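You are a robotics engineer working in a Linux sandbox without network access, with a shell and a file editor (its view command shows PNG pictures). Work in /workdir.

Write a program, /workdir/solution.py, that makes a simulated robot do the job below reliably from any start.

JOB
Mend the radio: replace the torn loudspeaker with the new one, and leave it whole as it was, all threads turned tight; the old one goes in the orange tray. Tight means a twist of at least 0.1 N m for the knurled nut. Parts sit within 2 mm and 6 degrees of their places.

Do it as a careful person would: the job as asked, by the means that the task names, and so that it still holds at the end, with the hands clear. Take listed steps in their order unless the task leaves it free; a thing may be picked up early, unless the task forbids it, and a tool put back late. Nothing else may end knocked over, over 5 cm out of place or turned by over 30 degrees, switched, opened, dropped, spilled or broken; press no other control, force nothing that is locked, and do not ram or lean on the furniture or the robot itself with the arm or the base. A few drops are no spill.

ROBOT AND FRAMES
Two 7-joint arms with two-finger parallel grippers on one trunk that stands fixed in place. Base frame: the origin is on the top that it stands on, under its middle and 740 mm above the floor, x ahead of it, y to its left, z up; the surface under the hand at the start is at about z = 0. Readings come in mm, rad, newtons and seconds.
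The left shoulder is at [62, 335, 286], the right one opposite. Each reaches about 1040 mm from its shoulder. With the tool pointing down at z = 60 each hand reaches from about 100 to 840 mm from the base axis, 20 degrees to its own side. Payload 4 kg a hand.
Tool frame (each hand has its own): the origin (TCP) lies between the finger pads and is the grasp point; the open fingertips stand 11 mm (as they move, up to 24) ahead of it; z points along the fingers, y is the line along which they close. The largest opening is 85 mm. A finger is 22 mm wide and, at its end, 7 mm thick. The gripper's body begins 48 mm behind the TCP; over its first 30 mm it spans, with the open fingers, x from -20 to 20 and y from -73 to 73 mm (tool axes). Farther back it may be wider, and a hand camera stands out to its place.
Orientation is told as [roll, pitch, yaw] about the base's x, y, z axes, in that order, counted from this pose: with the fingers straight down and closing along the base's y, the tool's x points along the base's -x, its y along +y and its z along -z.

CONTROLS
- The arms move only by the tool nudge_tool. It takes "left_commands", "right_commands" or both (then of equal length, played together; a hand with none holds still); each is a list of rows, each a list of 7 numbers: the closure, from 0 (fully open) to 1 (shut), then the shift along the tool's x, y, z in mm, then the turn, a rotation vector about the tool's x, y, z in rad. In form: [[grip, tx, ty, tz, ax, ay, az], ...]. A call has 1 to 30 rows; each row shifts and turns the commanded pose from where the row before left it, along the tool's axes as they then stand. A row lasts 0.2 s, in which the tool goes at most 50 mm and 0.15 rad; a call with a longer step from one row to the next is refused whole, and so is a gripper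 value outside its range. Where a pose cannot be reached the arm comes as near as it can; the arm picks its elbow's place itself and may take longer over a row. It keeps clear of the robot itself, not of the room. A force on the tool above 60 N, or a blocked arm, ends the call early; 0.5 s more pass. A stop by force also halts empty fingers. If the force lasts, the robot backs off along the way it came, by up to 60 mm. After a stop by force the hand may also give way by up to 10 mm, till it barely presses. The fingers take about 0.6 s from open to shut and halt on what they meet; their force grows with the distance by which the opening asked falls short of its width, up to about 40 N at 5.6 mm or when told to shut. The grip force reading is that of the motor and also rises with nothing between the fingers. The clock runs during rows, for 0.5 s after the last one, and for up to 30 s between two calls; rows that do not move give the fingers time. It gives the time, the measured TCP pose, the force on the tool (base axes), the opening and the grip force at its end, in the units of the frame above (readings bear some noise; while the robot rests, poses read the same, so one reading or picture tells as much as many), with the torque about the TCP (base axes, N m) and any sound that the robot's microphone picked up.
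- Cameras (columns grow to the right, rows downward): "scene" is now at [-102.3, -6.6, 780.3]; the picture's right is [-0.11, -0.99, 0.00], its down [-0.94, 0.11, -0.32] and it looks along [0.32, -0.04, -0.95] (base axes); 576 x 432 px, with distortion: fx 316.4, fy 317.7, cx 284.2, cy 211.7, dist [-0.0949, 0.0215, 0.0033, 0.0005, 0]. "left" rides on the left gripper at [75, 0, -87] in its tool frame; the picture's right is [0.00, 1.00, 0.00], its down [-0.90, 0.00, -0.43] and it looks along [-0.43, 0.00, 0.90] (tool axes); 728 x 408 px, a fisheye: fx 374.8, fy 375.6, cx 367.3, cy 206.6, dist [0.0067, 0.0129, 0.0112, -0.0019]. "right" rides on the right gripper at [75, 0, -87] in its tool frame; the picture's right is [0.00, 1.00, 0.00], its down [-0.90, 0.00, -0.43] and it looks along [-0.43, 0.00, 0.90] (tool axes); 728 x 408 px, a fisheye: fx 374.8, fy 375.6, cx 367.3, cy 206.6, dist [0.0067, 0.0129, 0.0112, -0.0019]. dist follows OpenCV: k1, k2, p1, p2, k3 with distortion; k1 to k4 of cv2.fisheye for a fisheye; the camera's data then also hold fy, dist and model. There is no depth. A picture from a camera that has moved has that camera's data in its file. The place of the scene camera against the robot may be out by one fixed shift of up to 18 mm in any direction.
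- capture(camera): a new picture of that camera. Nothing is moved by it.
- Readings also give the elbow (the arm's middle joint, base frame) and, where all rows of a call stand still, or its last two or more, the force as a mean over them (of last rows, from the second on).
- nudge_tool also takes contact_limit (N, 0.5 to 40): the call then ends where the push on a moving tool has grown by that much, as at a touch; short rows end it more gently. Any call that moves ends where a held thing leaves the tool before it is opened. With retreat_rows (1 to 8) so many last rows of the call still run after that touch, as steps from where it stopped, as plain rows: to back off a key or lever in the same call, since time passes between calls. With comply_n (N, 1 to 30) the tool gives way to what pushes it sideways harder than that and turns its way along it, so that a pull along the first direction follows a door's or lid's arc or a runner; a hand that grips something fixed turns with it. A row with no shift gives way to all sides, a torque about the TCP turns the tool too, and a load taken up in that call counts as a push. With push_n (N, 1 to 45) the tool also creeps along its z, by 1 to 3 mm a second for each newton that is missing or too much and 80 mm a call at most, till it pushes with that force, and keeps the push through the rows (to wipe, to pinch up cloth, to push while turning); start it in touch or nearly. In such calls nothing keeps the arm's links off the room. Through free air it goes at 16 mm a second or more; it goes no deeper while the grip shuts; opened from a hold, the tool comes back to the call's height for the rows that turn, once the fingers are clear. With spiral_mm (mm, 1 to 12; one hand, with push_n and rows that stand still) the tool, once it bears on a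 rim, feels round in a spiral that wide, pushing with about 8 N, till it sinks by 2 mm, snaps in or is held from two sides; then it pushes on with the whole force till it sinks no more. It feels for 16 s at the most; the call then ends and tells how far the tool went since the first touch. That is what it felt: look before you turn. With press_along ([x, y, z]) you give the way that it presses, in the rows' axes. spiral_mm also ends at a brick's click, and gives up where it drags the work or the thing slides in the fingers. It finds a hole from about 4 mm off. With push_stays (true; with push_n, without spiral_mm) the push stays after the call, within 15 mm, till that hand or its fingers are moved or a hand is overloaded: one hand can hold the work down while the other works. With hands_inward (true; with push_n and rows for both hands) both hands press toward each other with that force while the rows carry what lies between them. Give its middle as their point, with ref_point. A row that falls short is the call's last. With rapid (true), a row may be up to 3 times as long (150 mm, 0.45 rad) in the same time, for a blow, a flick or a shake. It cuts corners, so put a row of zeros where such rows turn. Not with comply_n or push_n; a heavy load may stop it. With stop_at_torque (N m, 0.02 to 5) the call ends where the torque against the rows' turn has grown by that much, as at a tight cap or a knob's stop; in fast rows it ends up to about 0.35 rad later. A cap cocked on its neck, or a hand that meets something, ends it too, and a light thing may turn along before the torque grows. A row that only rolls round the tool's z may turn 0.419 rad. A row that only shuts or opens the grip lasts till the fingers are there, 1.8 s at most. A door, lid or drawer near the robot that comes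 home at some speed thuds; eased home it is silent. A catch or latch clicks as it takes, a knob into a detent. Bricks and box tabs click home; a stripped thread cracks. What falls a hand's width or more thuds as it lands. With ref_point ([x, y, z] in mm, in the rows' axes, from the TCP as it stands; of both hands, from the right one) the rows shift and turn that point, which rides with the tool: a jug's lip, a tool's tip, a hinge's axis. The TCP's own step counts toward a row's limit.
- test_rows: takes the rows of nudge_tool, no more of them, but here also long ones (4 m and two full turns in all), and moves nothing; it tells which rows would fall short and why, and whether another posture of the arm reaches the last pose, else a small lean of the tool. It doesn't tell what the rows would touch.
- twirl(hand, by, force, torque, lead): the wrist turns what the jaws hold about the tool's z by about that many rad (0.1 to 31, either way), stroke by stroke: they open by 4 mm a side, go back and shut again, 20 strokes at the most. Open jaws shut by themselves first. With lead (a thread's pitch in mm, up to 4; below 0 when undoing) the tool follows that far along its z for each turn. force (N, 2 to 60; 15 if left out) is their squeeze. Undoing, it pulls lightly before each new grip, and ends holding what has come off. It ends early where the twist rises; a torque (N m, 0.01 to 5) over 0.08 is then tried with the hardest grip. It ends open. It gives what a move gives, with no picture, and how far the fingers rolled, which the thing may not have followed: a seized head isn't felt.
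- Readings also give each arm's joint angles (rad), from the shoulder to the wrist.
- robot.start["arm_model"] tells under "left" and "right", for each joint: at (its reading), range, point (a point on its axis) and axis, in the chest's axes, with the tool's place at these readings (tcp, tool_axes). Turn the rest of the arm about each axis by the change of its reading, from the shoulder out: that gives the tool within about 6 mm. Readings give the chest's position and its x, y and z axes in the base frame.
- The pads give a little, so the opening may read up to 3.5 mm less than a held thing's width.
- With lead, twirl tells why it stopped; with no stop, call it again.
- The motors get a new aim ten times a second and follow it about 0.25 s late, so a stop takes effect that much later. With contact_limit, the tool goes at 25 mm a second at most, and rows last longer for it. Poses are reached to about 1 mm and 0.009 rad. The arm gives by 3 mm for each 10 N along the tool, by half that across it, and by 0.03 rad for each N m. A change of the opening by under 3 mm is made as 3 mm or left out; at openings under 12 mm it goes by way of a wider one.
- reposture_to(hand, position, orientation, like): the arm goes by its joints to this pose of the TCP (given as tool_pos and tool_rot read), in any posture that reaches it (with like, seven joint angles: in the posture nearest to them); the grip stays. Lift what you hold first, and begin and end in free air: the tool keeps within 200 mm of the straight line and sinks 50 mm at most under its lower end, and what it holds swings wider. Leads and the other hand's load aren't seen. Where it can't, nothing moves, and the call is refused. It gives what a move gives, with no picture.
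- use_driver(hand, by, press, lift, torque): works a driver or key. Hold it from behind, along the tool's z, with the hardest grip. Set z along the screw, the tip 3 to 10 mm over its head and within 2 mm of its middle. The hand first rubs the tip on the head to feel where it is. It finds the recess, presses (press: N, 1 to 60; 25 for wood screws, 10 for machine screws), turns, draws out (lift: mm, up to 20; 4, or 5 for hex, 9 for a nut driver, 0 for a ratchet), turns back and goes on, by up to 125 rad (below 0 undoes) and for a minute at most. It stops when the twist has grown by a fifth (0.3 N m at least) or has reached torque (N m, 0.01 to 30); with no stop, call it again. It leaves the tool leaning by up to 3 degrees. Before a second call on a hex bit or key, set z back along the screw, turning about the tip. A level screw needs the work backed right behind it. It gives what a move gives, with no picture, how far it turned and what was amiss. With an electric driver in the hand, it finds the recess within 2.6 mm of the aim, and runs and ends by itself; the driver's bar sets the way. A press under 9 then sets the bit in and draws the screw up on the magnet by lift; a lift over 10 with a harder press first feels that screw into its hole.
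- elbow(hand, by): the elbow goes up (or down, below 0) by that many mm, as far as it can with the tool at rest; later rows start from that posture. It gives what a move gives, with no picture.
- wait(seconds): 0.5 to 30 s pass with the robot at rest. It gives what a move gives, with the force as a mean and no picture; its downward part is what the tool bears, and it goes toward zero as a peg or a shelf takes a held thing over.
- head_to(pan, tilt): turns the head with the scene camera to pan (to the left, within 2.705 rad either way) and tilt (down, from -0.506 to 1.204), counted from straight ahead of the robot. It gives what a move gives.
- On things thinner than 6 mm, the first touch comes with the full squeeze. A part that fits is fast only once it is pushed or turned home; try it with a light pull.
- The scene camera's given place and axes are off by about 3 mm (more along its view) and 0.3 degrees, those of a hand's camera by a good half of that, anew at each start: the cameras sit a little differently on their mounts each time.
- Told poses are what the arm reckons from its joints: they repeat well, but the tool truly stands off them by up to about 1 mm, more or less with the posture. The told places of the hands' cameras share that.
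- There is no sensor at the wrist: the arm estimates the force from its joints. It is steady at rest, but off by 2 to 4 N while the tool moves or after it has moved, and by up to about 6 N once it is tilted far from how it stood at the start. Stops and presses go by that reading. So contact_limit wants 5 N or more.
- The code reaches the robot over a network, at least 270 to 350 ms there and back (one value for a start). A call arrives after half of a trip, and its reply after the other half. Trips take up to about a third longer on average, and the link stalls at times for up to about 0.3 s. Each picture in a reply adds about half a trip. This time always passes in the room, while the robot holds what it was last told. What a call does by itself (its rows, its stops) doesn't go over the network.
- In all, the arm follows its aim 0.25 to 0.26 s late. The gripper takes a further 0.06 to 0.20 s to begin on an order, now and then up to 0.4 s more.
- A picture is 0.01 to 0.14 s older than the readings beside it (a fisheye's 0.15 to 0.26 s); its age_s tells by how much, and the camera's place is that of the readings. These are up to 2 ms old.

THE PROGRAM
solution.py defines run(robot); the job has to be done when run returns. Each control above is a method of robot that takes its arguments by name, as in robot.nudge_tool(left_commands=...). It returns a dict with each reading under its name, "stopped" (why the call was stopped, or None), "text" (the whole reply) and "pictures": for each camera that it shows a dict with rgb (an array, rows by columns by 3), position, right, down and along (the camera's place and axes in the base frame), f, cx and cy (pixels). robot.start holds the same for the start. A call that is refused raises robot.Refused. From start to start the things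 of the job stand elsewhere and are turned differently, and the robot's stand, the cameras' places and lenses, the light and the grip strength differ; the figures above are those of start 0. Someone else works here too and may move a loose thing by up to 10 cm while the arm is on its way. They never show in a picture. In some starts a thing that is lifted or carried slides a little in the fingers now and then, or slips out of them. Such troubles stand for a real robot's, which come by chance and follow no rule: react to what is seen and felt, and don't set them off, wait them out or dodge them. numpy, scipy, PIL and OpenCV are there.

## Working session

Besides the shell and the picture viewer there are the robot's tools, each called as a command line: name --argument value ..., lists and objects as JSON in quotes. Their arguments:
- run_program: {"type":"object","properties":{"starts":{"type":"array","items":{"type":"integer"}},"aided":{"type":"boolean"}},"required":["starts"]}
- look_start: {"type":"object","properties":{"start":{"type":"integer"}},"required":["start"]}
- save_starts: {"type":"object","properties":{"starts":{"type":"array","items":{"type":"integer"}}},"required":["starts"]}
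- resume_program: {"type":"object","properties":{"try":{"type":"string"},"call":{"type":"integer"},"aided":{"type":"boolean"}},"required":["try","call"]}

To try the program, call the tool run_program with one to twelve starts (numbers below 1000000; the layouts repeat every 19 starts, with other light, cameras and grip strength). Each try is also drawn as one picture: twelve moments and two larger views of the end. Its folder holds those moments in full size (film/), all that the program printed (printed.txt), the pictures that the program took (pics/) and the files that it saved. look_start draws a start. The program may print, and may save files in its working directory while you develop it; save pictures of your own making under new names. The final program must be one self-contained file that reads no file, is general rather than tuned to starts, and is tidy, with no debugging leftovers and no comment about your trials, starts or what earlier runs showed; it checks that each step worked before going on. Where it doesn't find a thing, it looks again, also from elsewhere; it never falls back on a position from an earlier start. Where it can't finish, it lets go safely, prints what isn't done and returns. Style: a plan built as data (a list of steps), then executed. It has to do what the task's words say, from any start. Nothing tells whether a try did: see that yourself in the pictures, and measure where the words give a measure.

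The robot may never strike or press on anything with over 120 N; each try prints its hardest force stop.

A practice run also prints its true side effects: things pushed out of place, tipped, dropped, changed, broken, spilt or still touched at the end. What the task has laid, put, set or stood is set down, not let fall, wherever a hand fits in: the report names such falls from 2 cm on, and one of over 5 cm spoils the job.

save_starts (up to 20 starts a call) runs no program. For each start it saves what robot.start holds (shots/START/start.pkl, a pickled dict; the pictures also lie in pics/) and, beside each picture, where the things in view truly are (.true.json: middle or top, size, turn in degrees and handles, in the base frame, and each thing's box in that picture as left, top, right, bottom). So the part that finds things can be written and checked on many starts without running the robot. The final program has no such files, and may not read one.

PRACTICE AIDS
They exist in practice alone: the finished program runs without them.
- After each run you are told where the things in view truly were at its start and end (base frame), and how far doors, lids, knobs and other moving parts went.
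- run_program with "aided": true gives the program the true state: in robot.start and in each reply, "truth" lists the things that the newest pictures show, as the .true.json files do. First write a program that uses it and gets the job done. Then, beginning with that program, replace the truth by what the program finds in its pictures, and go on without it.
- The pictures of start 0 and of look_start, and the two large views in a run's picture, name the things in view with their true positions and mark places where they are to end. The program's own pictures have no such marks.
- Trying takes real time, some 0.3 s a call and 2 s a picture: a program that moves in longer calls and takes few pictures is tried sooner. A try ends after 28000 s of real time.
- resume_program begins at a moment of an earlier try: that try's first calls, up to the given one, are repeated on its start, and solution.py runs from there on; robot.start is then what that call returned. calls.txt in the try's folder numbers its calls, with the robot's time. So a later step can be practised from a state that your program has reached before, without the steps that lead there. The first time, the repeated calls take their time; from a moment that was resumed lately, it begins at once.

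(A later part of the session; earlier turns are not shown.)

run_program --starts '[47,38,22,15]' --aided true

```text
start 47: the program ran to its end; ended at 29 s after 12 calls; force stops 0; side effects: none; picture: runs/023_start47/film.png
truly, at the start (base frame, mm): radio case middle [233.0, 88.0, 29.0], turned 96.0 degrees; new loudspeaker middle [-1.0, 126.0, 12.0], turned 167.0 degrees; speaker grille middle [233.0, 88.0, 34.0], turned 96.0 degrees; radio front panel middle [233.0, 88.0, 29.0], turned 96.0 degrees; knurled nut middle [240.0, 19.0, 40.0], turned 96.0 degrees; radio knob middle [240.0, 19.0, 56.0], turned 96.0 degrees; knurled nut middle [226.0, 158.0, 40.0], turned 96.0 degrees; radio knob middle [226.0, 158.0, 56.0], turned 96.0 degrees; orange tray top [120.0, 190.0, 4.0], turned 90.0 degrees; orange tray middle [120.0, 190.0, 13.0], turned 90.0 degrees
truly, at the end (base frame, mm): radio case middle [233.0, 88.0, 29.0], turned 96.0 degrees; new loudspeaker middle [-1.0, 126.0, 12.0], turned 167.0 degrees; speaker grille middle [233.0, 88.0, 34.0], turned 96.0 degrees; radio front panel middle [233.0, 88.0, 29.0], turned 96.0 degrees; knurled nut middle [240.0, 19.0, 40.0], turned 96.0 degrees; radio knob middle [240.0, 19.0, 56.0], turned 96.0 degrees; knurled nut middle [226.0, 158.0, 40.0], turned 96.0 degrees; radio knob middle [226.0, 158.0, 56.0], turned 96.0 degrees; orange tray top [120.0, 190.0, 4.0], turned 90.0 degrees
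left start [346.7  418.9  349.     6.28  -0.    -0.  ] [-2.26 -0.59 -1.16  1.72 -0.54  1.66 -2.02]
left 1.4 [346.7  418.6  379.8    6.28  -0.    -0.  ] [-2.25 -0.56 -1.14  1.63 -0.51  1.74 -2.05] qerr 0.001 None
left 3.2 [330.2  289.9  420.1    6.28  -0.    -0.  ] [-1.78 -0.59 -0.97  1.57 -0.51  1.89 -2.41] qerr 0.172 None
left 9.6 [330.3  290.6  420.3    2.62   0.     0.  ] [-0.75 -0.11 -0.76  1.57 -0.08  1.66  0.51] qerr 0.045 None
  like [ 0.05 -0.09 -0.08  1.59 -0.01  1.65  0.39] got [ 0.04 -0.1  -0.09  1.59 -0.01  1.65  0.39] dev 2.484060958578717 12.9 [329.7  290.4  420.3    2.62  -0.     0.  ] []
left 14.1 [360.5  334.9  419.8    2.61   0.01   0.01] [-0.03 -0.03  0.    1.52 -0.01  1.65  0.56] qerr 0.011 None
right start [376.1  11.1 298.8   0.   -0.   -0. ] [ 0.81  0.38 -0.01  1.4   0.    1.35  2.32]
right 15.4 [376.2  11.3 380.7   0.   -0.   -0. ] [ 0.81  0.36 -0.03  1.17  0.01  1.6   2.31] qerr 0.019 None
right 18.3 [ 330.4 -289.1  419.7   -0.    -0.    -0. ] [ 0.38 -0.1   0.2   1.59  0.02  1.65  2.97] qerr 0.032 None
right 23.8 [ 330.   -290.6   420.     -2.62    0.01   -0.  ] [ 0.17 -0.09  0.03  1.59  0.    1.66  0.38] qerr 0.009 None
  like [ 0.05 -0.09 -0.08  1.59 -0.01  1.65  0.39] got [ 0.12 -0.09 -0.02  1.58 -0.    1.66  0.39] dev 1.1491396788552575 25.3 [ 330.   -290.5   420.1    -2.62    0.     -0.  ] []
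right 26.5 [ 359.8  -335.    419.8    -2.62   -0.     -0.  ] [ 0.05 -0.04  0.07  1.53 -0.    1.64  0.54] qerr 0.005 None
28.1 []

start 38: the program ran to its end; ended at 28 s after 12 calls; force stops 0; side effects: none; picture: runs/023_start38/film.png
truly, at the start (base frame, mm): radio case middle [195.0, -25.0, 29.0], turned -87.0 degrees; new loudspeaker middle [163.0, 142.0, 12.0], turned -171.0 degrees; speaker grille middle [195.0, -25.0, 34.0], turned -87.0 degrees; radio front panel middle [195.0, -25.0, 29.0], turned -87.0 degrees; knurled nut middle [191.0, 45.0, 40.0], turned -87.0 degrees; radio knob middle [191.0, 45.0, 56.0], turned -87.0 degrees; knurled nut middle [198.0, -95.0, 40.0], turned -87.0 degrees; radio knob middle [198.0, -95.0, 56.0], turned -87.0 degrees; orange tray top [80.0, -190.0, 4.0], turned -90.0 degrees; leaflet middle [351.0, 28.0, 133.0], turned -87.0 degrees
truly, at the end (base frame, mm): radio case middle [195.0, -25.0, 29.0], turned -87.0 degrees; new loudspeaker middle [163.0, 142.0, 12.0], turned -171.0 degrees; speaker grille middle [195.0, -25.0, 34.0], turned -87.0 degrees; radio front panel middle [195.0, -25.0, 29.0], turned -87.0 degrees; knurled nut middle [191.0, 45.0, 40.0], turned -87.0 degrees; radio knob middle [191.0, 45.0, 56.0], turned -87.0 degrees; knurled nut middle [198.0, -95.0, 40.0], turned -87.0 degrees; radio knob middle [198.0, -95.0, 56.0], turned -87.0 degrees; orange tray top [80.0, -190.0, 4.0], turned -90.0 degrees
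left start [372.9  51.9 325.1   0.   -0.    0. ] [ 0.41  0.29 -0.43  1.48  0.12  1.4   2.29]
left 1.1 [373.1  51.4 380.3   0.   -0.    0. ] [ 0.41  0.28 -0.44  1.32  0.12  1.56  2.3 ] qerr 0.005 None
left 3.9 [330.2 290.1 420.1   0.   -0.    0. ] [-0.04 -0.09 -0.15  1.58 -0.02  1.65  3.02] qerr 0.014 None
left 8.6 [330.3  289.8  419.7    2.61   0.    -0.  ] [-0.18 -0.09 -0.29  1.58 -0.02  1.65  0.42] qerr 0.041 None
  like [ 0.05 -0.09 -0.08  1.59 -0.01  1.65  0.39] got [ 0.04 -0.09 -0.09  1.58 -0.01  1.65  0.39] dev 0.7842913176183963 11.0 [330.2  289.8  419.6    2.62   0.    -0.  ] []
left 12.5 [359.7  336.1  420.6    2.62   0.     0.  ] [-0.03 -0.03  0.    1.53 -0.01  1.65  0.55] qerr 0.005 None
right start [ 409.   -357.9   282.5    -6.28   -0.      0.  ] [-2.24 -0.74 -1.32  1.77 -0.71  1.58 -2.15]
right 13.9 [ 408.4  -358.6   380.5    -6.28   -0.      0.  ] [-2.24 -0.65 -1.25  1.51 -0.63  1.81 -2.24] qerr 0.007 None
right 15.4 [ 329.7  -289.1   420.     -6.28   -0.     -0.  ] [-1.79 -0.6  -0.96  1.57 -0.51  1.9  -2.4 ] qerr 0.082 None
right 21.6 [ 331.1  -289.7   419.8    -2.61    0.01   -0.  ] [-0.76 -0.11 -0.77  1.56 -0.08  1.66  0.52] qerr 0.036 None
  like [ 0.05 -0.09 -0.08  1.59 -0.01  1.65  0.39] got [ 0.04 -0.1  -0.09  1.58 -0.01  1.65  0.4 ] dev 2.125525692409832 24.9 [ 330.1  -290.    420.5    -2.62   -0.      0.  ] []
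right 26.1 [ 360.4  -335.9   419.4    -2.62    0.     -0.01] [-0.03 -0.03  0.    1.53 -0.01  1.65  0.56] qerr 0.01 None
27.8 []

start 22: the program ran to its end; ended at 25 s after 11 calls; force stops 0; side effects: none; picture: runs/023_start22/film.png
truly, at the start (base frame, mm): radio case middle [157.0, 90.0, 29.0], turned -75.0 degrees; new loudspeaker middle [218.0, 275.0, 12.0], turned -76.0 degrees; speaker grille middle [157.0, 90.0, 34.0], turned -75.0 degrees; radio front panel middle [157.0, 90.0, 29.0], turned -75.0 degrees; knurled nut middle [139.0, 158.0, 40.0], turned -75.0 degrees; radio knob middle [139.0, 158.0, 56.0], turned -75.0 degrees; knurled nut middle [175.0, 23.0, 40.0], turned -75.0 degrees; radio knob middle [175.0, 23.0, 56.0], turned -75.0 degrees; orange tray top [157.0, -94.0, 4.0], turned -85.0 degrees; leaflet middle [371.0, 50.0, 133.0], turned -89.0 degrees; orange tray middle [157.0, -94.0, 13.0], turned -85.0 degrees
truly, at the end (base frame, mm): radio case middle [157.0, 90.0, 29.0], turned -75.0 degrees; new loudspeaker middle [218.0, 275.0, 12.0], turned -76.0 degrees; speaker grille middle [157.0, 90.0, 34.0], turned -75.0 degrees; radio front panel middle [157.0, 90.0, 29.0], turned -75.0 degrees; knurled nut middle [139.0, 158.0, 40.0], turned -75.0 degrees; radio knob middle [139.0, 158.0, 56.0], turned -75.0 degrees; knurled nut middle [175.0, 23.0, 40.0], turned -75.0 degrees; radio knob middle [175.0, 23.0, 56.0], turned -75.0 degrees; orange tray top [157.0, -94.0, 4.0], turned -85.0 degrees; leaflet middle [371.0, 50.0, 133.0], turned -89.0 degrees
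left start [419.2  506.8  316.6    6.28  -0.     0.  ] [ 0.17  0.27  0.83  1.59 -0.2   1.37 -2.46]
left 1.1 [419.4  506.7  380.     6.28  -0.    -0.  ] [ 0.16  0.24  0.83  1.41 -0.18  1.56 -2.48] qerr 0.003 None
no way left [330.   290.   420.     6.28   0.     0.  ]
left 7.5 [330.3  290.1  420.7    2.62   0.     0.  ] [ 0.5  -0.11  0.32  1.59  0.03  1.66  0.34] qerr 0.067 None
  like [ 0.05 -0.09 -0.08  1.59 -0.01  1.65  0.39] got [ 0.12 -0.1  -0.02  1.59 -0.01  1.65  0.39] dev 1.0844477138632904 9.8 [330.   290.2  420.4    2.62   0.     0.  ] []
left 11.1 [359.9  335.1  419.7    2.62   0.    -0.  ] [ 0.06 -0.03  0.07  1.53  0.01  1.65  0.54] qerr 0.004 None
right start [374.5 -34.7 271.5   0.   -0.   -0. ] [ 0.65  0.33 -0.14  1.58  0.05  1.24  2.34]
right 12.5 [374.3 -34.8 379.8   0.   -0.   -0. ] [ 0.64  0.29 -0.16  1.29  0.04  1.57  2.35] qerr 0.019 None
right 15.3 [ 330.9 -288.7  420.5    0.     0.    -0. ] [ 0.24 -0.09  0.08  1.58  0.01  1.65  2.98] qerr 0.014 None
right 20.7 [ 328.8  -291.7   420.5    -2.62    0.     -0.  ] [ 0.05 -0.1  -0.07  1.59 -0.01  1.65  0.4 ] qerr 0.007 None
  like [ 0.05 -0.09 -0.08  1.59 -0.01  1.65  0.39] got [ 0.06 -0.09 -0.08  1.58 -0.01  1.65  0.39] dev 2.207786727982637 21.8 [ 329.9  -289.6   420.6    -2.62   -0.     -0.  ] []
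right 23.1 [ 360.4  -335.7   419.2    -2.62    0.     -0.  ] [-0.01 -0.03  0.02  1.53 -0.    1.64  0.55] qerr 0.006 None
24.6 []

start 15: the program ran to its end; ended at 28 s after 12 calls; force stops 0; side effects: none; picture: runs/023_start15/film.png
truly, at the start (base frame, mm): radio case middle [43.0, 162.0, 29.0], turned -84.0 degrees; new loudspeaker middle [195.0, 171.0, 12.0], turned 59.0 degrees; speaker grille middle [43.0, 162.0, 34.0], turned -84.0 degrees; radio front panel middle [43.0, 162.0, 29.0], turned -84.0 degrees; knurled nut middle [35.0, 232.0, 40.0], turned -84.0 degrees; radio knob middle [35.0, 232.0, 56.0], turned -84.0 degrees; knurled nut middle [51.0, 93.0, 40.0], turned -84.0 degrees; radio knob middle [51.0, 93.0, 56.0], turned -84.0 degrees; orange tray top [183.0, 58.0, 4.0], turned -6.0 degrees; leaflet middle [406.0, -8.0, 133.0], turned -89.0 degrees; orange tray middle [183.0, 58.0, 13.0], turned -6.0 degrees
truly, at the end (base frame, mm): radio case middle [43.0, 162.0, 29.0], turned -84.0 degrees; new loudspeaker middle [195.0, 171.0, 12.0], turned 59.0 degrees; speaker grille middle [43.0, 162.0, 34.0], turned -84.0 degrees; radio front panel middle [43.0, 162.0, 29.0], turned -84.0 degrees; knurled nut middle [35.0, 232.0, 40.0], turned -84.0 degrees; radio knob middle [35.0, 232.0, 56.0], turned -84.0 degrees; knurled nut middle [51.0, 93.0, 40.0], turned -84.0 degrees; radio knob middle [51.0, 93.0, 56.0], turned -84.0 degrees; orange tray top [183.0, 58.0, 4.0], turned -6.0 degrees
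left start [254.7  383.   329.4    6.28  -0.    -0.  ] [-1.38 -0.38 -0.69  1.99 -0.24  1.46 -2.39]
left 1.1 [254.7  382.9  379.7    6.28  -0.    -0.  ] [-1.37 -0.39 -0.64  1.83 -0.23  1.62 -2.39] qerr 0.006 None
left 2.6 [329.6  290.2  420.8    6.28   0.    -0.01] [-1.51 -0.36 -1.09  1.56 -0.32  1.75 -2.75] qerr 0.017 None
left 8.9 [330.1  290.2  420.3    2.61   0.     0.01] [-0.62 -0.1  -0.64  1.57 -0.07  1.66  0.5 ] qerr 0.061 None
  like [ 0.05 -0.09 -0.08  1.59 -0.01  1.65  0.39] got [-0.04 -0.1  -0.16  1.58 -0.01  1.65  0.41] dev 1.9948658042731195 11.8 [330.2  290.1  420.5    2.62  -0.    -0.  ] []
left 13.1 [360.   336.   419.3    2.62   0.     0.  ] [-0.1  -0.03 -0.07  1.52 -0.01  1.65  0.55] qerr 0.004 None
right start [375.9  16.7 299.    0.   -0.   -0. ] [ 0.84  0.39  0.02  1.39 -0.01  1.36  2.32]
right 14.4 [375.6  17.1 380.2   0.   -0.   -0. ] [0.83 0.38 0.   1.16 0.   1.61 2.31] qerr 0.018 None
right 17.4 [ 331.8 -289.4  420.1   -0.    -0.    -0. ] [ 0.4  -0.1   0.23  1.59  0.02  1.65  2.96] qerr 0.038 None
right 22.8 [ 328.3  -291.4   420.     -2.62    0.01   -0.  ] [ 0.19 -0.1   0.05  1.59  0.    1.66  0.38] qerr 0.014 None
  like [ 0.05 -0.09 -0.08  1.59 -0.01  1.65  0.39] got [ 0.07 -0.09 -0.06  1.58 -0.01  1.65  0.39] dev 2.189666570424945 24.5 [ 330.2  -290.6   420.3    -2.62    0.      0.  ] []
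right 25.9 [ 359.1  -334.8   419.4    -2.62   -0.     -0.  ] [ 0.   -0.04  0.03  1.54 -0.    1.64  0.54] qerr 0.006 None
27.6 []
```

```bash
cd /workdir; ls; ls src dev; wc -l src/*.py; cat src/a_kin.py src/b_body.py
```

```text
dev
pics
runs
shots
solution.py
src
start0
dev:
base.py
cam.py
common.py
e1.py
e10.py
e11.py
e12.py
e13.py
e14.py
e15.py
e16.py
e2.py
e3.py
e4.py
e5.py
e6.py
e7.py
e8.py
e9.py
kin0.py
lib.py
mont.py
ov.py
p1.py
p2.py
pr.py
rect.py
truths.py
v1.py
v2.py
v3.py
v4.py

src:
a_kin.py
b_body.py
c_shapes.py
d_vision.py
  122 src/a_kin.py
   81 src/b_body.py
   83 src/c_shapes.py
  200 src/d_vision.py
  486 total
import copy
import itertools
import math
from dataclasses import dataclass

import cv2
import numpy as np
from scipy.ndimage import gaussian_filter1d
from scipy.spatial.transform import Rotation

HANDS = ("left", "right")
DOWN = np.diag([-1.0, 1.0, -1.0])


class Trouble(Exception):
    """A step could not be done."""


# ---------------------------------------------------------------- geometry
# A pose is [x, y, z, yaw, lean_x, lean_y]: the tool points down, is turned by yaw and is then
# leant, the wrist going toward (lean_x, lean_y) by the length of that vector in rad.
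# A place is [x, y, z, yaw]: the middle of an upright thing's underside, and the way of its length.

def wrap(angle, period=2 * math.pi):
    return (angle + period / 2) % period - period / 2


def heading(angle):
    return np.array([math.cos(angle), math.sin(angle)])


def turn_z(angle):
    c, s = math.cos(angle), math.sin(angle)
    return np.array([[c, -s, 0.0], [s, c, 0.0], [0.0, 0.0, 1.0]])


def pose_of(xy, z, yaw, lean=(0.0, 0.0)):
    return np.array([xy[0], xy[1], z, yaw, lean[0], lean[1]], float)


def at_height(pose, z):
    return pose_of(pose, z, pose[3], pose[4:])


def axes_of(poses):
    """Tool axes (as columns) of one pose or of several."""
    poses = np.asarray(poses, float)
    zero = np.zeros_like(poses[..., 0])
    lean = Rotation.from_rotvec(np.stack([-poses[..., 5], poses[..., 4], zero], -1))
    yaw = Rotation.from_rotvec(np.stack([zero, zero, poses[..., 3]], -1))
    return (lean * yaw).as_matrix() @ DOWN


def pose_from(position, axes):
    back = -axes[:, 2]
    flat = math.hypot(back[0], back[1])
    lean = back[:2] * math.atan2(flat, back[2]) / max(flat, 1e-9)
    upright = Rotation.from_rotvec([lean[1], -lean[0], 0.0]).as_matrix() @ axes @ DOWN
    return pose_of(position, position[2], math.atan2(upright[1, 0], upright[0, 0]), lean)


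def between(a, b, step, turn):
    """Poses along the straight way from a (left out) to b."""
    d = b - a
    n = max(np.linalg.norm(d[:3]) / step, (abs(d[3]) + np.linalg.norm(d[4:])) / turn)
    n = max(1, math.ceil(n - 1e-9))
    return a + d * (np.arange(1, n + 1) / n)[:, None]


def tip_depth(width):
    """How far the fingertips stand ahead of the TCP at this opening."""
    return math.sqrt(57.0 ** 2 - (width / 2 - 6.0) ** 2) - 32.8


class Arm:
    """Kinematics of one arm, which spreads a motion over its joints by least squares."""

    def __init__(self, model, chest):
        self.home = np.array(model["at"], float)
        self.limits = np.array(model["range"], float)
        self.points = np.array(model["point"], float) + chest
        self.axes = np.array(model["axis"], float)
        self.axes /= np.linalg.norm(self.axes, axis=1)[:, None]
        self.tcp = np.array(model["tcp"], float) + chest
        self.tool = np.array(model["tool_axes"], float).T
        self.skew = np.array([np.cross(np.eye(3), axis) for axis in self.axes])
        self.skew2 = self.skew @ self.skew
        self.shoulder = np.array([*self.points[0, :2], self.points[1, 2]])

    def forward(self, joints):
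        """Joint points, joint axes, TCP and tool axes."""
        d = (joints - self.home)[:, None, None]
        turns = np.eye(3) + np.sin(d) * self.skew + (1 - np.cos(d)) * self.skew2
        chain = np.empty((8, 3, 3))
        chain[0] = np.eye(3)
        for i in range(7):
            chain[i + 1] = chain[i] @ turns[i]
        links = np.diff(np.vstack([self.points, self.tcp]), axis=0)
        points = self.points[0] + np.cumsum(np.einsum("nij,nj->ni", chain[1:], links), 0)
        axes = np.einsum("nij,nj->ni", chain[:7], self.axes)
        return np.vstack([self.points[0], points[:6]]), axes, points[6], chain[7] @ self.tool

    def follow(self, joints, poses, room):
        """Joint angles and joint points along the poses; None where a joint nears its limit."""
        states, frames = [], []
        points, axes, tcp, tool = self.forward(joints)
        for pose, aim in zip(poses, axes_of(poses)):
            for _ in range(2):
                e = aim @ tool.T
                error = np.r_[(pose[:3] - tcp) / 1000,
                              (e[2, 1] - e[1, 2]) / 2, (e[0, 2] - e[2, 0]) / 2, (e[1, 0] - e[0, 1]) / 2]
                arms = (tcp - points) / 1000
                swing = axes[:, [1, 2, 0]] * arms[:, [2, 0, 1]] - axes[:, [2, 0, 1]] * arms[:, [1, 2, 0]]
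                jacobian = np.hstack([swing, axes])
                joints = joints + jacobian @ np.linalg.solve(jacobian.T @ jacobian + 1e-6 * np.eye(6), error)
                points, axes, tcp, tool = self.forward(joints)
            left = np.minimum(joints - self.limits[:, 0], self.limits[:, 1] - joints)
            if np.any(left < room) or np.linalg.norm(pose[:3] - tcp) > 5:
                return None
            states.append(joints)
            frames.append(points)
        return np.array(states), np.array(frames)


# ---------------------------------------------------------------- clearances
# The robot is a cloud of spheres [x, y, z, radius]; what stands in the room is boxes and drums.

def mirrored(rows):
    return rows + [(x, -y, z, r) for x, y, z, r in rows]


def finger_spheres(width):
    y, tip = width / 2, tip_depth(width)
    rows = [(x, y + 3.8, tip - up, 4.2) for x in (-7.2, 0.0, 7.2) for up in (4.2, 11.0)]
    rows += [(x, y + 6.0, tip - up, 7.5) for x in (-5.0, 5.0) for up in (20.0, 31.0)]
    rows += [(x, y + out, tip - up, 12.0) for x in (-7.0, 7.0) for out, up in ((12.0, 46.0), (22.0, 56.0))]
    return np.array(mirrored(rows))


def palm_spheres(width):
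    knuckle = 45.0 + width / 8
    rows = mirrored([(0, knuckle, -58, 20), (0, knuckle, -78, 20), (0, 24, -66, 22), (0, 20, -92, 26),
                     (54, 29, -156, 24), (20, 20, -158, 26)])
    rows += [(0, 0, -66, 22), (0, 0, -112, 39), (0, 0, -140, 41), (-36, 0, -92, 21),
             (78, 0, -98, 23), (54, 0, -110, 13), (58, 0, -158, 24)]
    rows += [(0, 0, -z, 42) for z in (175, 205, 235, 265, 295)]
    return np.array(rows, float)


def link_spheres(frames):
    """Spheres along the upper arm and the forearm, for joint points of shape (n, 7, 3)."""
    parts = []
    for a, b, count, radius in ((1, 3, 11, 52.0), (3, 5, 9, 48.0)):
        share = np.linspace(0, 1, count)[None, :, None]
        centres = frames[:, a, None] * (1 - share) + frames[:, b, None] * share
        parts.append(np.concatenate([centres, np.full((len(frames), count, 1), radius)], 2))
    return np.concatenate(parts, 1)


def carried(spheres, poses):
    """Spheres given in the tool's frame, in the base frame at each of the poses."""
    centres = np.einsum("nij,kj->nki", axes_of(poses), spheres[:, :3]) + poses[:, None, :3]
    return np.concatenate([centres, np.broadcast_to(spheres[:, 3:], centres.shape[:2] + (1,))], 2)


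def rod(a, b, radius):
    count = math.ceil(math.dist(a, b) / (0.7 * radius)) + 1
    return np.c_[np.linspace(a, b, count), np.full(count, radius)]


def box(xy, yaw, length, width, bottom, top, rounding=0.0):
    """An upright box with rounded upright edges; a drum is a box that is all rounding."""
    return (xy[0], xy[1], (bottom + top) / 2, math.cos(yaw), math.sin(yaw),
            length / 2 - rounding, width / 2 - rounding, (top - bottom) / 2, rounding)


def drum(xy, radius, bottom, top):
    return box(xy, 0.0, 2 * radius, 2 * radius, bottom, top, radius)


def gap_to_boxes(spheres, boxes):
    """The least gap of each row of spheres (n, k, 4) to the boxes."""
    if not len(boxes) or not spheres.shape[1]:
        return np.full(len(spheres), np.inf)
    b = np.asarray(boxes, np.float32)
    s = spheres.astype(np.float32)[..., None]
    dx, dy = s[:, :, 0] - b[:, 0], s[:, :, 1] - b[:, 1]
    u = np.abs(dx * b[:, 3] + dy * b[:, 4]) - b[:, 5]
    v = np.abs(dy * b[:, 3] - dx * b[:, 4]) - b[:, 6]
    side = np.hypot(np.maximum(u, 0), np.maximum(v, 0)) + np.minimum(np.maximum(u, v), 0) - b[:, 8]
    up = np.abs(s[:, :, 2] - b[:, 2]) - b[:, 7]
    gap = np.hypot(np.maximum(side, 0), np.maximum(up, 0)) + np.minimum(np.maximum(side, up), 0)
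    return (gap - s[:, :, 3]).min((1, 2))


def gap_to_spheres(spheres, others):
    a, b = spheres.astype(np.float32), others.astype(np.float32)
    square = (a[..., :3] ** 2).sum(-1)[..., None] + (b[:, :3] ** 2).sum(-1) - 2 * a[..., :3] @ b[:, :3].T
    return (np.sqrt(np.maximum(square, 0)) - a[..., 3:] - b[:, 3]).min((1, 2))


POST = [drum((0, 0), 52, 0, 62), box((0, 0), 0, 176, 60, 66, 112, 8), box((-45, 0), 0, 90, 60, 66, 150, 8)]
MAST = np.vstack([rod((0, 0, 110), (-150, 0, 760), 22), [(-130, 0, 800, 75)]])
```

```bash
cd /workdir; cat src/c_shapes.py src/d_vision.py
```

```text
# ---------------------------------------------------------------- what the things look like
# An outline is rows of [x, y, z, nx, ny, contrast, side]: points on a thing's edges with their
# outward normals. The contrast is 1 where the inside is brighter, -1 where it is darker and 0 where
# it may be either. Some edges show only on the side that is near to the camera, or far from it.

NEAR, FAR = 1, -1
ENDS = (-1, 1)


def edge(a, b, normal, contrast=0, side=0, step=5.0):
    count = max(2, round(math.dist(a, b) / step))
    share = (np.arange(count)[:, None] + 0.5) / count
    points = np.array(a, float) * (1 - share) + np.array(b, float) * share
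    return np.c_[points, np.tile([*normal, contrast, side], (count, 1))]


def circle(radius, z, contrast=0, side=0, x=0.0, count=32):
    angles = np.arange(count) * 2 * math.pi / count
    normals = np.c_[np.cos(angles), np.sin(angles)]
    return np.c_[normals * radius + (x, 0), np.full(count, z), normals, np.tile([contrast, side], (count, 1))]


def rectangle(length, width, z, contrast=0, side=0, x=0.0, corner=1.0, step=5.0):
    a, b = length / 2, width / 2
    return np.vstack(
        [edge((x - a + corner, s * b, z), (x + a - corner, s * b, z), (0, s), contrast, side, step) for s in (-1, 1)]
        + [edge((x + s * a, corner - b, z), (x + s * a, b - corner, z), (s, 0), contrast, side, step / 2)
           for s in (-1, 1)])


def placed(outline, place):
    turn = turn_z(place[3])
    return np.c_[outline[:, :3] @ turn.T + place[:3], outline[:, 3:5] @ turn[:2, :2].T, outline[:, 5:]]


def ear(end):
    return np.vstack([edge((end * 28, s * 6, 4), (end * 37.5, s * 6, 4), (0, s), step=1.6) for s in (-1, 1)]
                     + [edge((end * 39, -4.5, 4), (end * 39, 4.5, 4), (end, 0), step=1.2),
                        circle(2.1, 4, -1, x=end * 33, count=12)])


@dataclass(frozen=True, eq=False)
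class Shape:
    length: float
    width: float          # what the fingers close on
    height: float
    corner: float         # radius of its corners, seen from above
    outline: np.ndarray
    period: float = 0.0   # the turn after which it looks the same; 0 if it is round
    seat: float = 0.0     # height of its underside in the radio
    bite: float = 0.0     # height of the fingertips above its underside in a grip
    tint: tuple = ()      # the range of its colour's warmth against the table's, if it is told by that


SHAFT, SHAFT_TOP = 70.0, 58.0
THREAD_TOP, THREAD_PITCH = 42.0, 1.0
TRAY_FLOOR = 4.0
LEAFLET_LEAN = 157.0

KNOB = Shape(24, 24, 16, 12, np.vstack([circle(8.1, 16, 1), circle(11, 16, count=24)]), seat=48, bite=2.5)
NUT = Shape(20.6, 19.4, 8, 9.7, np.vstack([
    circle(9.3, 8), circle(4.4, 8, count=16), circle(9.5, 0, side=NEAR, count=16)]), seat=36, bite=1.8)
PANEL = Shape(190, 58, 14, 9, np.vstack([
    rectangle(190, 58, 14, corner=10), circle(21.2, 14, -1, count=24),
    rectangle(26.8, 46.2, 14, -1, x=40.9, step=4)]), 2 * math.pi, seat=22, bite=3.0)
RING = Shape(78, 50.4, 12, 22, np.vstack([
    ear(-1), ear(1), circle(20.3, 12, count=16), circle(24.6, 4, count=16)]), math.pi, seat=27, bite=-1.1)
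SPEAKER = Shape(46, 46, 23, 23, np.vstack([
    circle(19.3, 23, -1, count=48), circle(23, 23, count=24)]), seat=4, bite=18.5)
CASE = Shape(190, 58, 22, 9, np.vstack([
    rectangle(190, 58, 22, corner=10), rectangle(190, 58, 0, side=NEAR, corner=10, step=8),
    rectangle(186, 54, 22, -1, corner=10, step=8),
    *[circle(8.6, 33, x=end * SHAFT, count=16) for end in ENDS]]), 2 * math.pi, bite=9.0)
TRAY = Shape(110, 90, 26, 8, np.vstack([
    rectangle(110, 90, 26, side=FAR, corner=8), rectangle(110, 90, 0, side=NEAR, corner=8)]),
    math.pi, tint=(0.45, 9.0))
LEAFLET = Shape(420, 195, 265, 0, np.vstack([
    edge((-205, 0, 0), (205, 0, 0), (0, -1), step=12),
    edge((-205, LEAFLET_LEAN, 265), (205, LEAFLET_LEAN, 265), (0, 1), step=24),
    *[edge((s * 210, LEAFLET_LEAN * k - 5, 265 * k), (s * 210, LEAFLET_LEAN * k + 5, 265 * k), (s, 0))
      for s in (-1, 1) for k in np.linspace(0.05, 0.95, 8)]]), 2 * math.pi, tint=(0.045, 0.4))


# ---------------------------------------------------------------- seeing

@dataclass
class Sighting:
    place: np.ndarray
    score: float = 0.0    # share of the edges in view that the picture bears out
    seen: float = 0.0     # share of the edges that are in view


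def weakest_share(normals, part, whole):
    """The share that some edges have of others, in the direction that they fix the least."""
    part, whole = (normals.T * weights @ normals for weights in (part, whole))
    return float(np.linalg.eigvals(np.linalg.solve(whole + 0.01 * np.eye(2), part)).real.min())


class View:
    """A picture with its camera, and the part of it that is not hidden."""

    def __init__(self, picture, shift):
        self.picture = picture
        self.rgb = picture["rgb"].astype(np.float32)
        self.origin = np.array(picture["position"], float) + shift
        self.axes = np.array([picture["right"], picture["down"], picture["along"]], float).T
        self.clear = np.zeros(self.rgb.shape[:2], np.uint8)
        self.clear[3:-3, 3:-3] = 1

    def project(self, points):
        p, k = self.picture, self.picture["dist"]
        x, y, z = np.moveaxis((points - self.origin) @ self.axes, -1, 0)
        if p["model"] == "fisheye":
            r = np.hypot(x, y) + 1e-9
            t = np.minimum(np.arctan2(r, z), 1.6)
            s = t * (1 + k[0] * t ** 2 + k[1] * t ** 4 + k[2] * t ** 6 + k[3] * t ** 8) / r
            u, v = x * s, y * s
        else:
            z = np.maximum(z, np.hypot(x, y) / 1.8 + 1e-9)
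            a, b = x / z, y / z
            r2 = a * a + b * b
            s = 1 + k[0] * r2 + k[1] * r2 ** 2 + k[4] * r2 ** 3
            u = a * s + 2 * k[2] * a * b + k[3] * (r2 + 2 * a * a)
            v = b * s + k[2] * (r2 + 2 * b * b) + 2 * k[3] * a * b
        return np.stack([p["cx"] + p["f"] * u, p["cy"] + p["fy"] * v], -1).astype(np.float32)

    def sample(self, image, points, how=cv2.INTER_LINEAR):
        """The image's values at a table of points."""
        return cv2.remap(image, self.project(points), None, how)

    def grain(self, point):
        """The size of a pixel at that point, in mm."""
        return np.linalg.norm(point - self.origin) / self.picture["f"]

    def hiding(self, spheres=(), hulls=()):
        """A copy of the view that is blind behind these spheres and convex bodies."""
        view = copy.copy(self)
        view.clear = self.clear.copy()
        shapes = [np.concatenate([np.linspace(a, b, 6) for a, b in itertools.combinations(h, 2)]) for h in hulls]
        for *centre, radius in spheres:
            ray = centre - self.origin
            distance = np.linalg.norm(ray)
            if distance > radius + 12 and ray @ self.axes[:, 2] > 0:
                u = np.cross(ray, self.axes[:, 0] + self.axes[:, 1] / 3)
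                u /= np.linalg.norm(u)
                rim = RIM @ [u, np.cross(ray / distance, u)]
                shapes.append(centre + rim * radius / math.sqrt(1 - (radius / distance) ** 2))
        for points in shapes:
            ahead = points[(points - self.origin) @ self.axes[:, 2] > 0]
            if len(ahead) > 2:
                cv2.fillConvexPoly(view.clear, cv2.convexHull(self.project(ahead).round().astype(np.int32)), 0)
        return view

    def tinted(self, low, high):
        """A copy of the view in which what is well lit and by so much warmer than the table is white."""
        red, green, blue = np.moveaxis(np.log(cv2.GaussianBlur(self.rgb, (0, 0), 0.8) + 8), -1, 0)
        grid = np.stack(np.meshgrid(np.arange(-50, 230, 5.0), np.arange(-280, 280, 5.0), [0.0]), -1)[:, :, 0]
        clear = self.sample(self.clear, grid, cv2.INTER_NEAREST) > 0
        light, warmth = (image - np.median(self.sample(image, grid)[clear]) for image in (green, red - blue))
        soft = 0.03 + abs(low) / 2
        match = np.clip(np.minimum(warmth - low, high - warmth) / soft + 0.5, 0, 1) * np.clip(4 * light + 4, 0, 1)
        match = cv2.morphologyEx(match, cv2.MORPH_OPEN, np.ones((3, 3), np.uint8))
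        match = cv2.morphologyEx(match, cv2.MORPH_CLOSE, cv2.getStructuringElement(cv2.MORPH_ELLIPSE, (7, 7)))
        view = copy.copy(self)
        view.rgb = np.dstack([60 + 180 * match] * 3).astype(np.float32)
        return view

    def visible(self, outline):
        """Which of the edges face the camera, and which of these are in view."""
        toward = np.sum((self.origin - outline[:, :3])[:, :2] * outline[:, 3:5], 1)
        facing = outline[:, 6] * (toward - 15) >= 0
        return facing, facing & (self.sample(self.clear, outline[None, :, :3], cv2.INTER_NEAREST)[0] > 0)

    def edge_fields(self, image, centre, z, cell, half):
        """How edges lie in the picture as seen from above at height z: two signed and two unsigned fields."""
        steps = np.arange(-half, half + 1) * cell
        grid = np.stack([*np.meshgrid(centre[0] + steps, centre[1] + steps, indexing="ij"),
                         np.full((len(steps),) * 2, z)], -1)
        flat = self.sample(image, grid)
        clear = cv2.erode(self.sample(self.clear, grid, cv2.INTER_NEAREST), np.ones((3, 3), np.uint8))
        gx, gy = (cv2.Sobel(flat, -1, *order, scale=1 / 8) * clear[..., None] for order in ((0, 1), (1, 0)))
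        xx, yy, xy = (gx * gx).mean(2), (gy * gy).mean(2), (gx * gy).mean(2)
        power = xx + yy + 0.035 ** 2
        size = np.sqrt(power)
        return [gx.mean(2) / size, gy.mean(2) / size, (xx - yy) / power, 2 * xy / power, clear.astype(np.float32)]

    def search(self, outline, place, reach, yaws):
        """The few places within reach of that one where the outline matches best."""
        radius = np.hypot(outline[:, 0], outline[:, 1]).max()
        grain = self.grain(place[:3])
        cell = max(1.2 * grain, radius / 90, reach / 130)
        span = math.ceil(reach / cell)
        half = span + math.ceil(radius / cell) + 1
        image = np.log(cv2.GaussianBlur(self.rgb, (0, 0), 0.6 * cell / grain) + 14)
        fields = {z: self.edge_fields(image, place, place[2] + z, cell, half) for z in np.unique(outline[:, 2])}
        best = np.full((2 * span + 1,) * 2, -1.0, np.float32)
        best_yaw = np.zeros(best.shape)
        for yaw in yaws:
            facing = self.visible(placed(outline, (*place[:3], yaw)))[0]
            total, seen = np.zeros_like(best), np.zeros_like(best)
            for x, y, z, nx, ny, contrast, _ in placed(outline[facing], (0, 0, 0, yaw)).tolist():
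                i, j = half - span + round(x / cell), half - span + round(y / cell)
                gx, gy, along, across, clear = (f[i:i + len(best), j:j + len(best)] for f in fields[z])
                if contrast:
                    total -= contrast * nx * gx + contrast * ny * gy
                else:
                    total += (nx * nx - ny * ny) * along + 2 * nx * ny * across
                seen += clear
            total /= np.maximum(seen, 0.6 * facing.sum(), dtype=np.float32)
            best_yaw[total > best] = yaw
            best = np.maximum(best, total)
        places = []
        while len(places) < 5 and best.max() > 0.1:
            i, j = np.unravel_index(best.argmax(), best.shape)
            places.append(np.array([place[0] + (i - span) * cell, place[1] + (j - span) * cell,
                                    place[2], best_yaw[i, j]]))
            cv2.circle(best, (int(j), int(i)), max(3, round(min(radius, reach) / 4 / cell)), -1.0, -1)
        return places

    def edge_offsets(self, rows, grain, window):
        """For each edge, how far along its normal the picture shows it, and how clearly (0 to 1)."""
        step = grain / 2
        t = np.arange(-round(window / step) - 4, round(window / step) + 5) * step
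        normal = np.c_[rows[:, 3:5], np.zeros(len(rows))]
        line = rows[:, None, :3] + normal[:, None] * t[None, :, None]
        aside = np.cross(normal, (0, 0, grain))[:, None]
        left, middle, right = (gaussian_filter1d(self.sample(self.rgb, line + s * aside, cv2.INTER_CUBIC), 1.1, 1)
                               for s in (-1, 0, 1))
        profile = (left + middle + right) / 3
        slope = 2 * np.gradient(profile, axis=1)
        strength = np.where(rows[:, 5:6] == 0, np.sqrt((slope ** 2).mean(2)), -rows[:, 5:6] * slope.mean(2))
        before, here, after = strength[:, 3:-5], strength[:, 4:-4], strength[:, 5:-3]
        peaks = np.where((here >= before) & (here > after), np.maximum(here, 0), 0)
        pick = np.arange(len(rows)), (np.sqrt(peaks) * np.exp(-(t[4:-4] / window) ** 2)).argmax(1)
        bend = np.minimum(before[pick] - 2 * here[pick] + after[pick], -1e-6)
        offset = t[4:-4][pick[1]] + step * np.clip((before[pick] - after[pick]) / (2 * bend), -0.5, 0.5)
        sideways = np.sqrt((((right - left) / 2) ** 2).mean(2))[:, 4:-4][pick]
        noise = 1.5 + 0.02 * profile.mean(2)[:, 4:-4][pick]
        return offset, peaks[pick] ** 2 / (peaks[pick] ** 2 + 2 * sideways ** 2 + noise ** 2)

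    def fit(self, outline, place, turns=True, rises=False):
        """Pull the outline onto the picture's edges."""
        place = np.array(place, float)
        grain = self.grain(place[:3] + (0, 0, np.median(outline[:, 2])))
        stiffness = np.diag([0.02, 0.02, 0.02 if rises else 1e12, 0.02 if turns else 1e12])
        for pixels in (5, 4, 3, 2.5, 2.5):
            whole = placed(outline, place)
            facing, seen = self.visible(whole)
            if seen.sum() < 8:
                return Sighting(place)
            rows = whole[seen]
            offset, clarity = self.edge_offsets(rows, grain, pixels * grain)
            lever, ray, normals = rows[:, :2] - place[:2], rows[:, :3] - self.origin, rows[:, 3:5]
            effect = np.c_[normals, np.sum(ray[:, :2] * normals, 1) / -ray[:, 2],
                           lever[:, 0] * normals[:, 1] - lever[:, 1] * normals[:, 0]]
            change = np.zeros(4)
            for scale in (pixels / 2, pixels / 4, 0.6, 0.6):
                weight = clarity / (1 + ((offset - effect @ change) / (scale * grain)) ** 2)
                change = np.linalg.solve(effect.T * weight @ effect + stiffness, effect.T * weight @ offset)
            place += change * (1, 1, rises, turns)
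        support = clarity * np.exp(-((offset - effect @ change) / (0.25 + grain)) ** 2)
        return Sighting(place, weakest_share(normals, support, 1.0), weakest_share(whole[:, 3:5], seen, facing))

    def best_match(self, shape, outline, place, reach, twist):
        """The most convincing fit of the outline within that reach and twist of the place."""
        view, pattern = self, outline
        if shape.tint:
            view, pattern = self.tinted(*shape.tint), outline * (1, 1, 1, 1, 1, 0, 1) + (0, 0, 0, 0, 0, 1, 0)
        twist = min(twist, shape.period / 2)
        steps = math.ceil(twist * shape.length / 2 / max(2.5 * self.grain(place[:3]), reach / 40))
        yaws = place[3] + np.linspace(-twist, twist, 2 * steps + 1)
        fits = [self.fit(outline, guess, shape.period > 0) for guess in view.search(pattern, place, reach, yaws)]
        for fit in fits if shape.tint else ():
            points = placed(outline, fit.place)[None, :, :3]
            points = 0.8 * points + 0.2 * points.mean(1)
            inside = self.sample(view.rgb, points)[self.sample(self.clear, points, cv2.INTER_NEAREST) > 0]
            fit.score *= np.sum(inside > 110) / max(inside.size, 1)
        return max(fits, key=lambda fit: fit.score * min(1.0, fit.seen / 0.5), default=Sighting(place))


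RIM = np.array([heading(a) for a in np.arange(14) * 2 * math.pi / 14])
```

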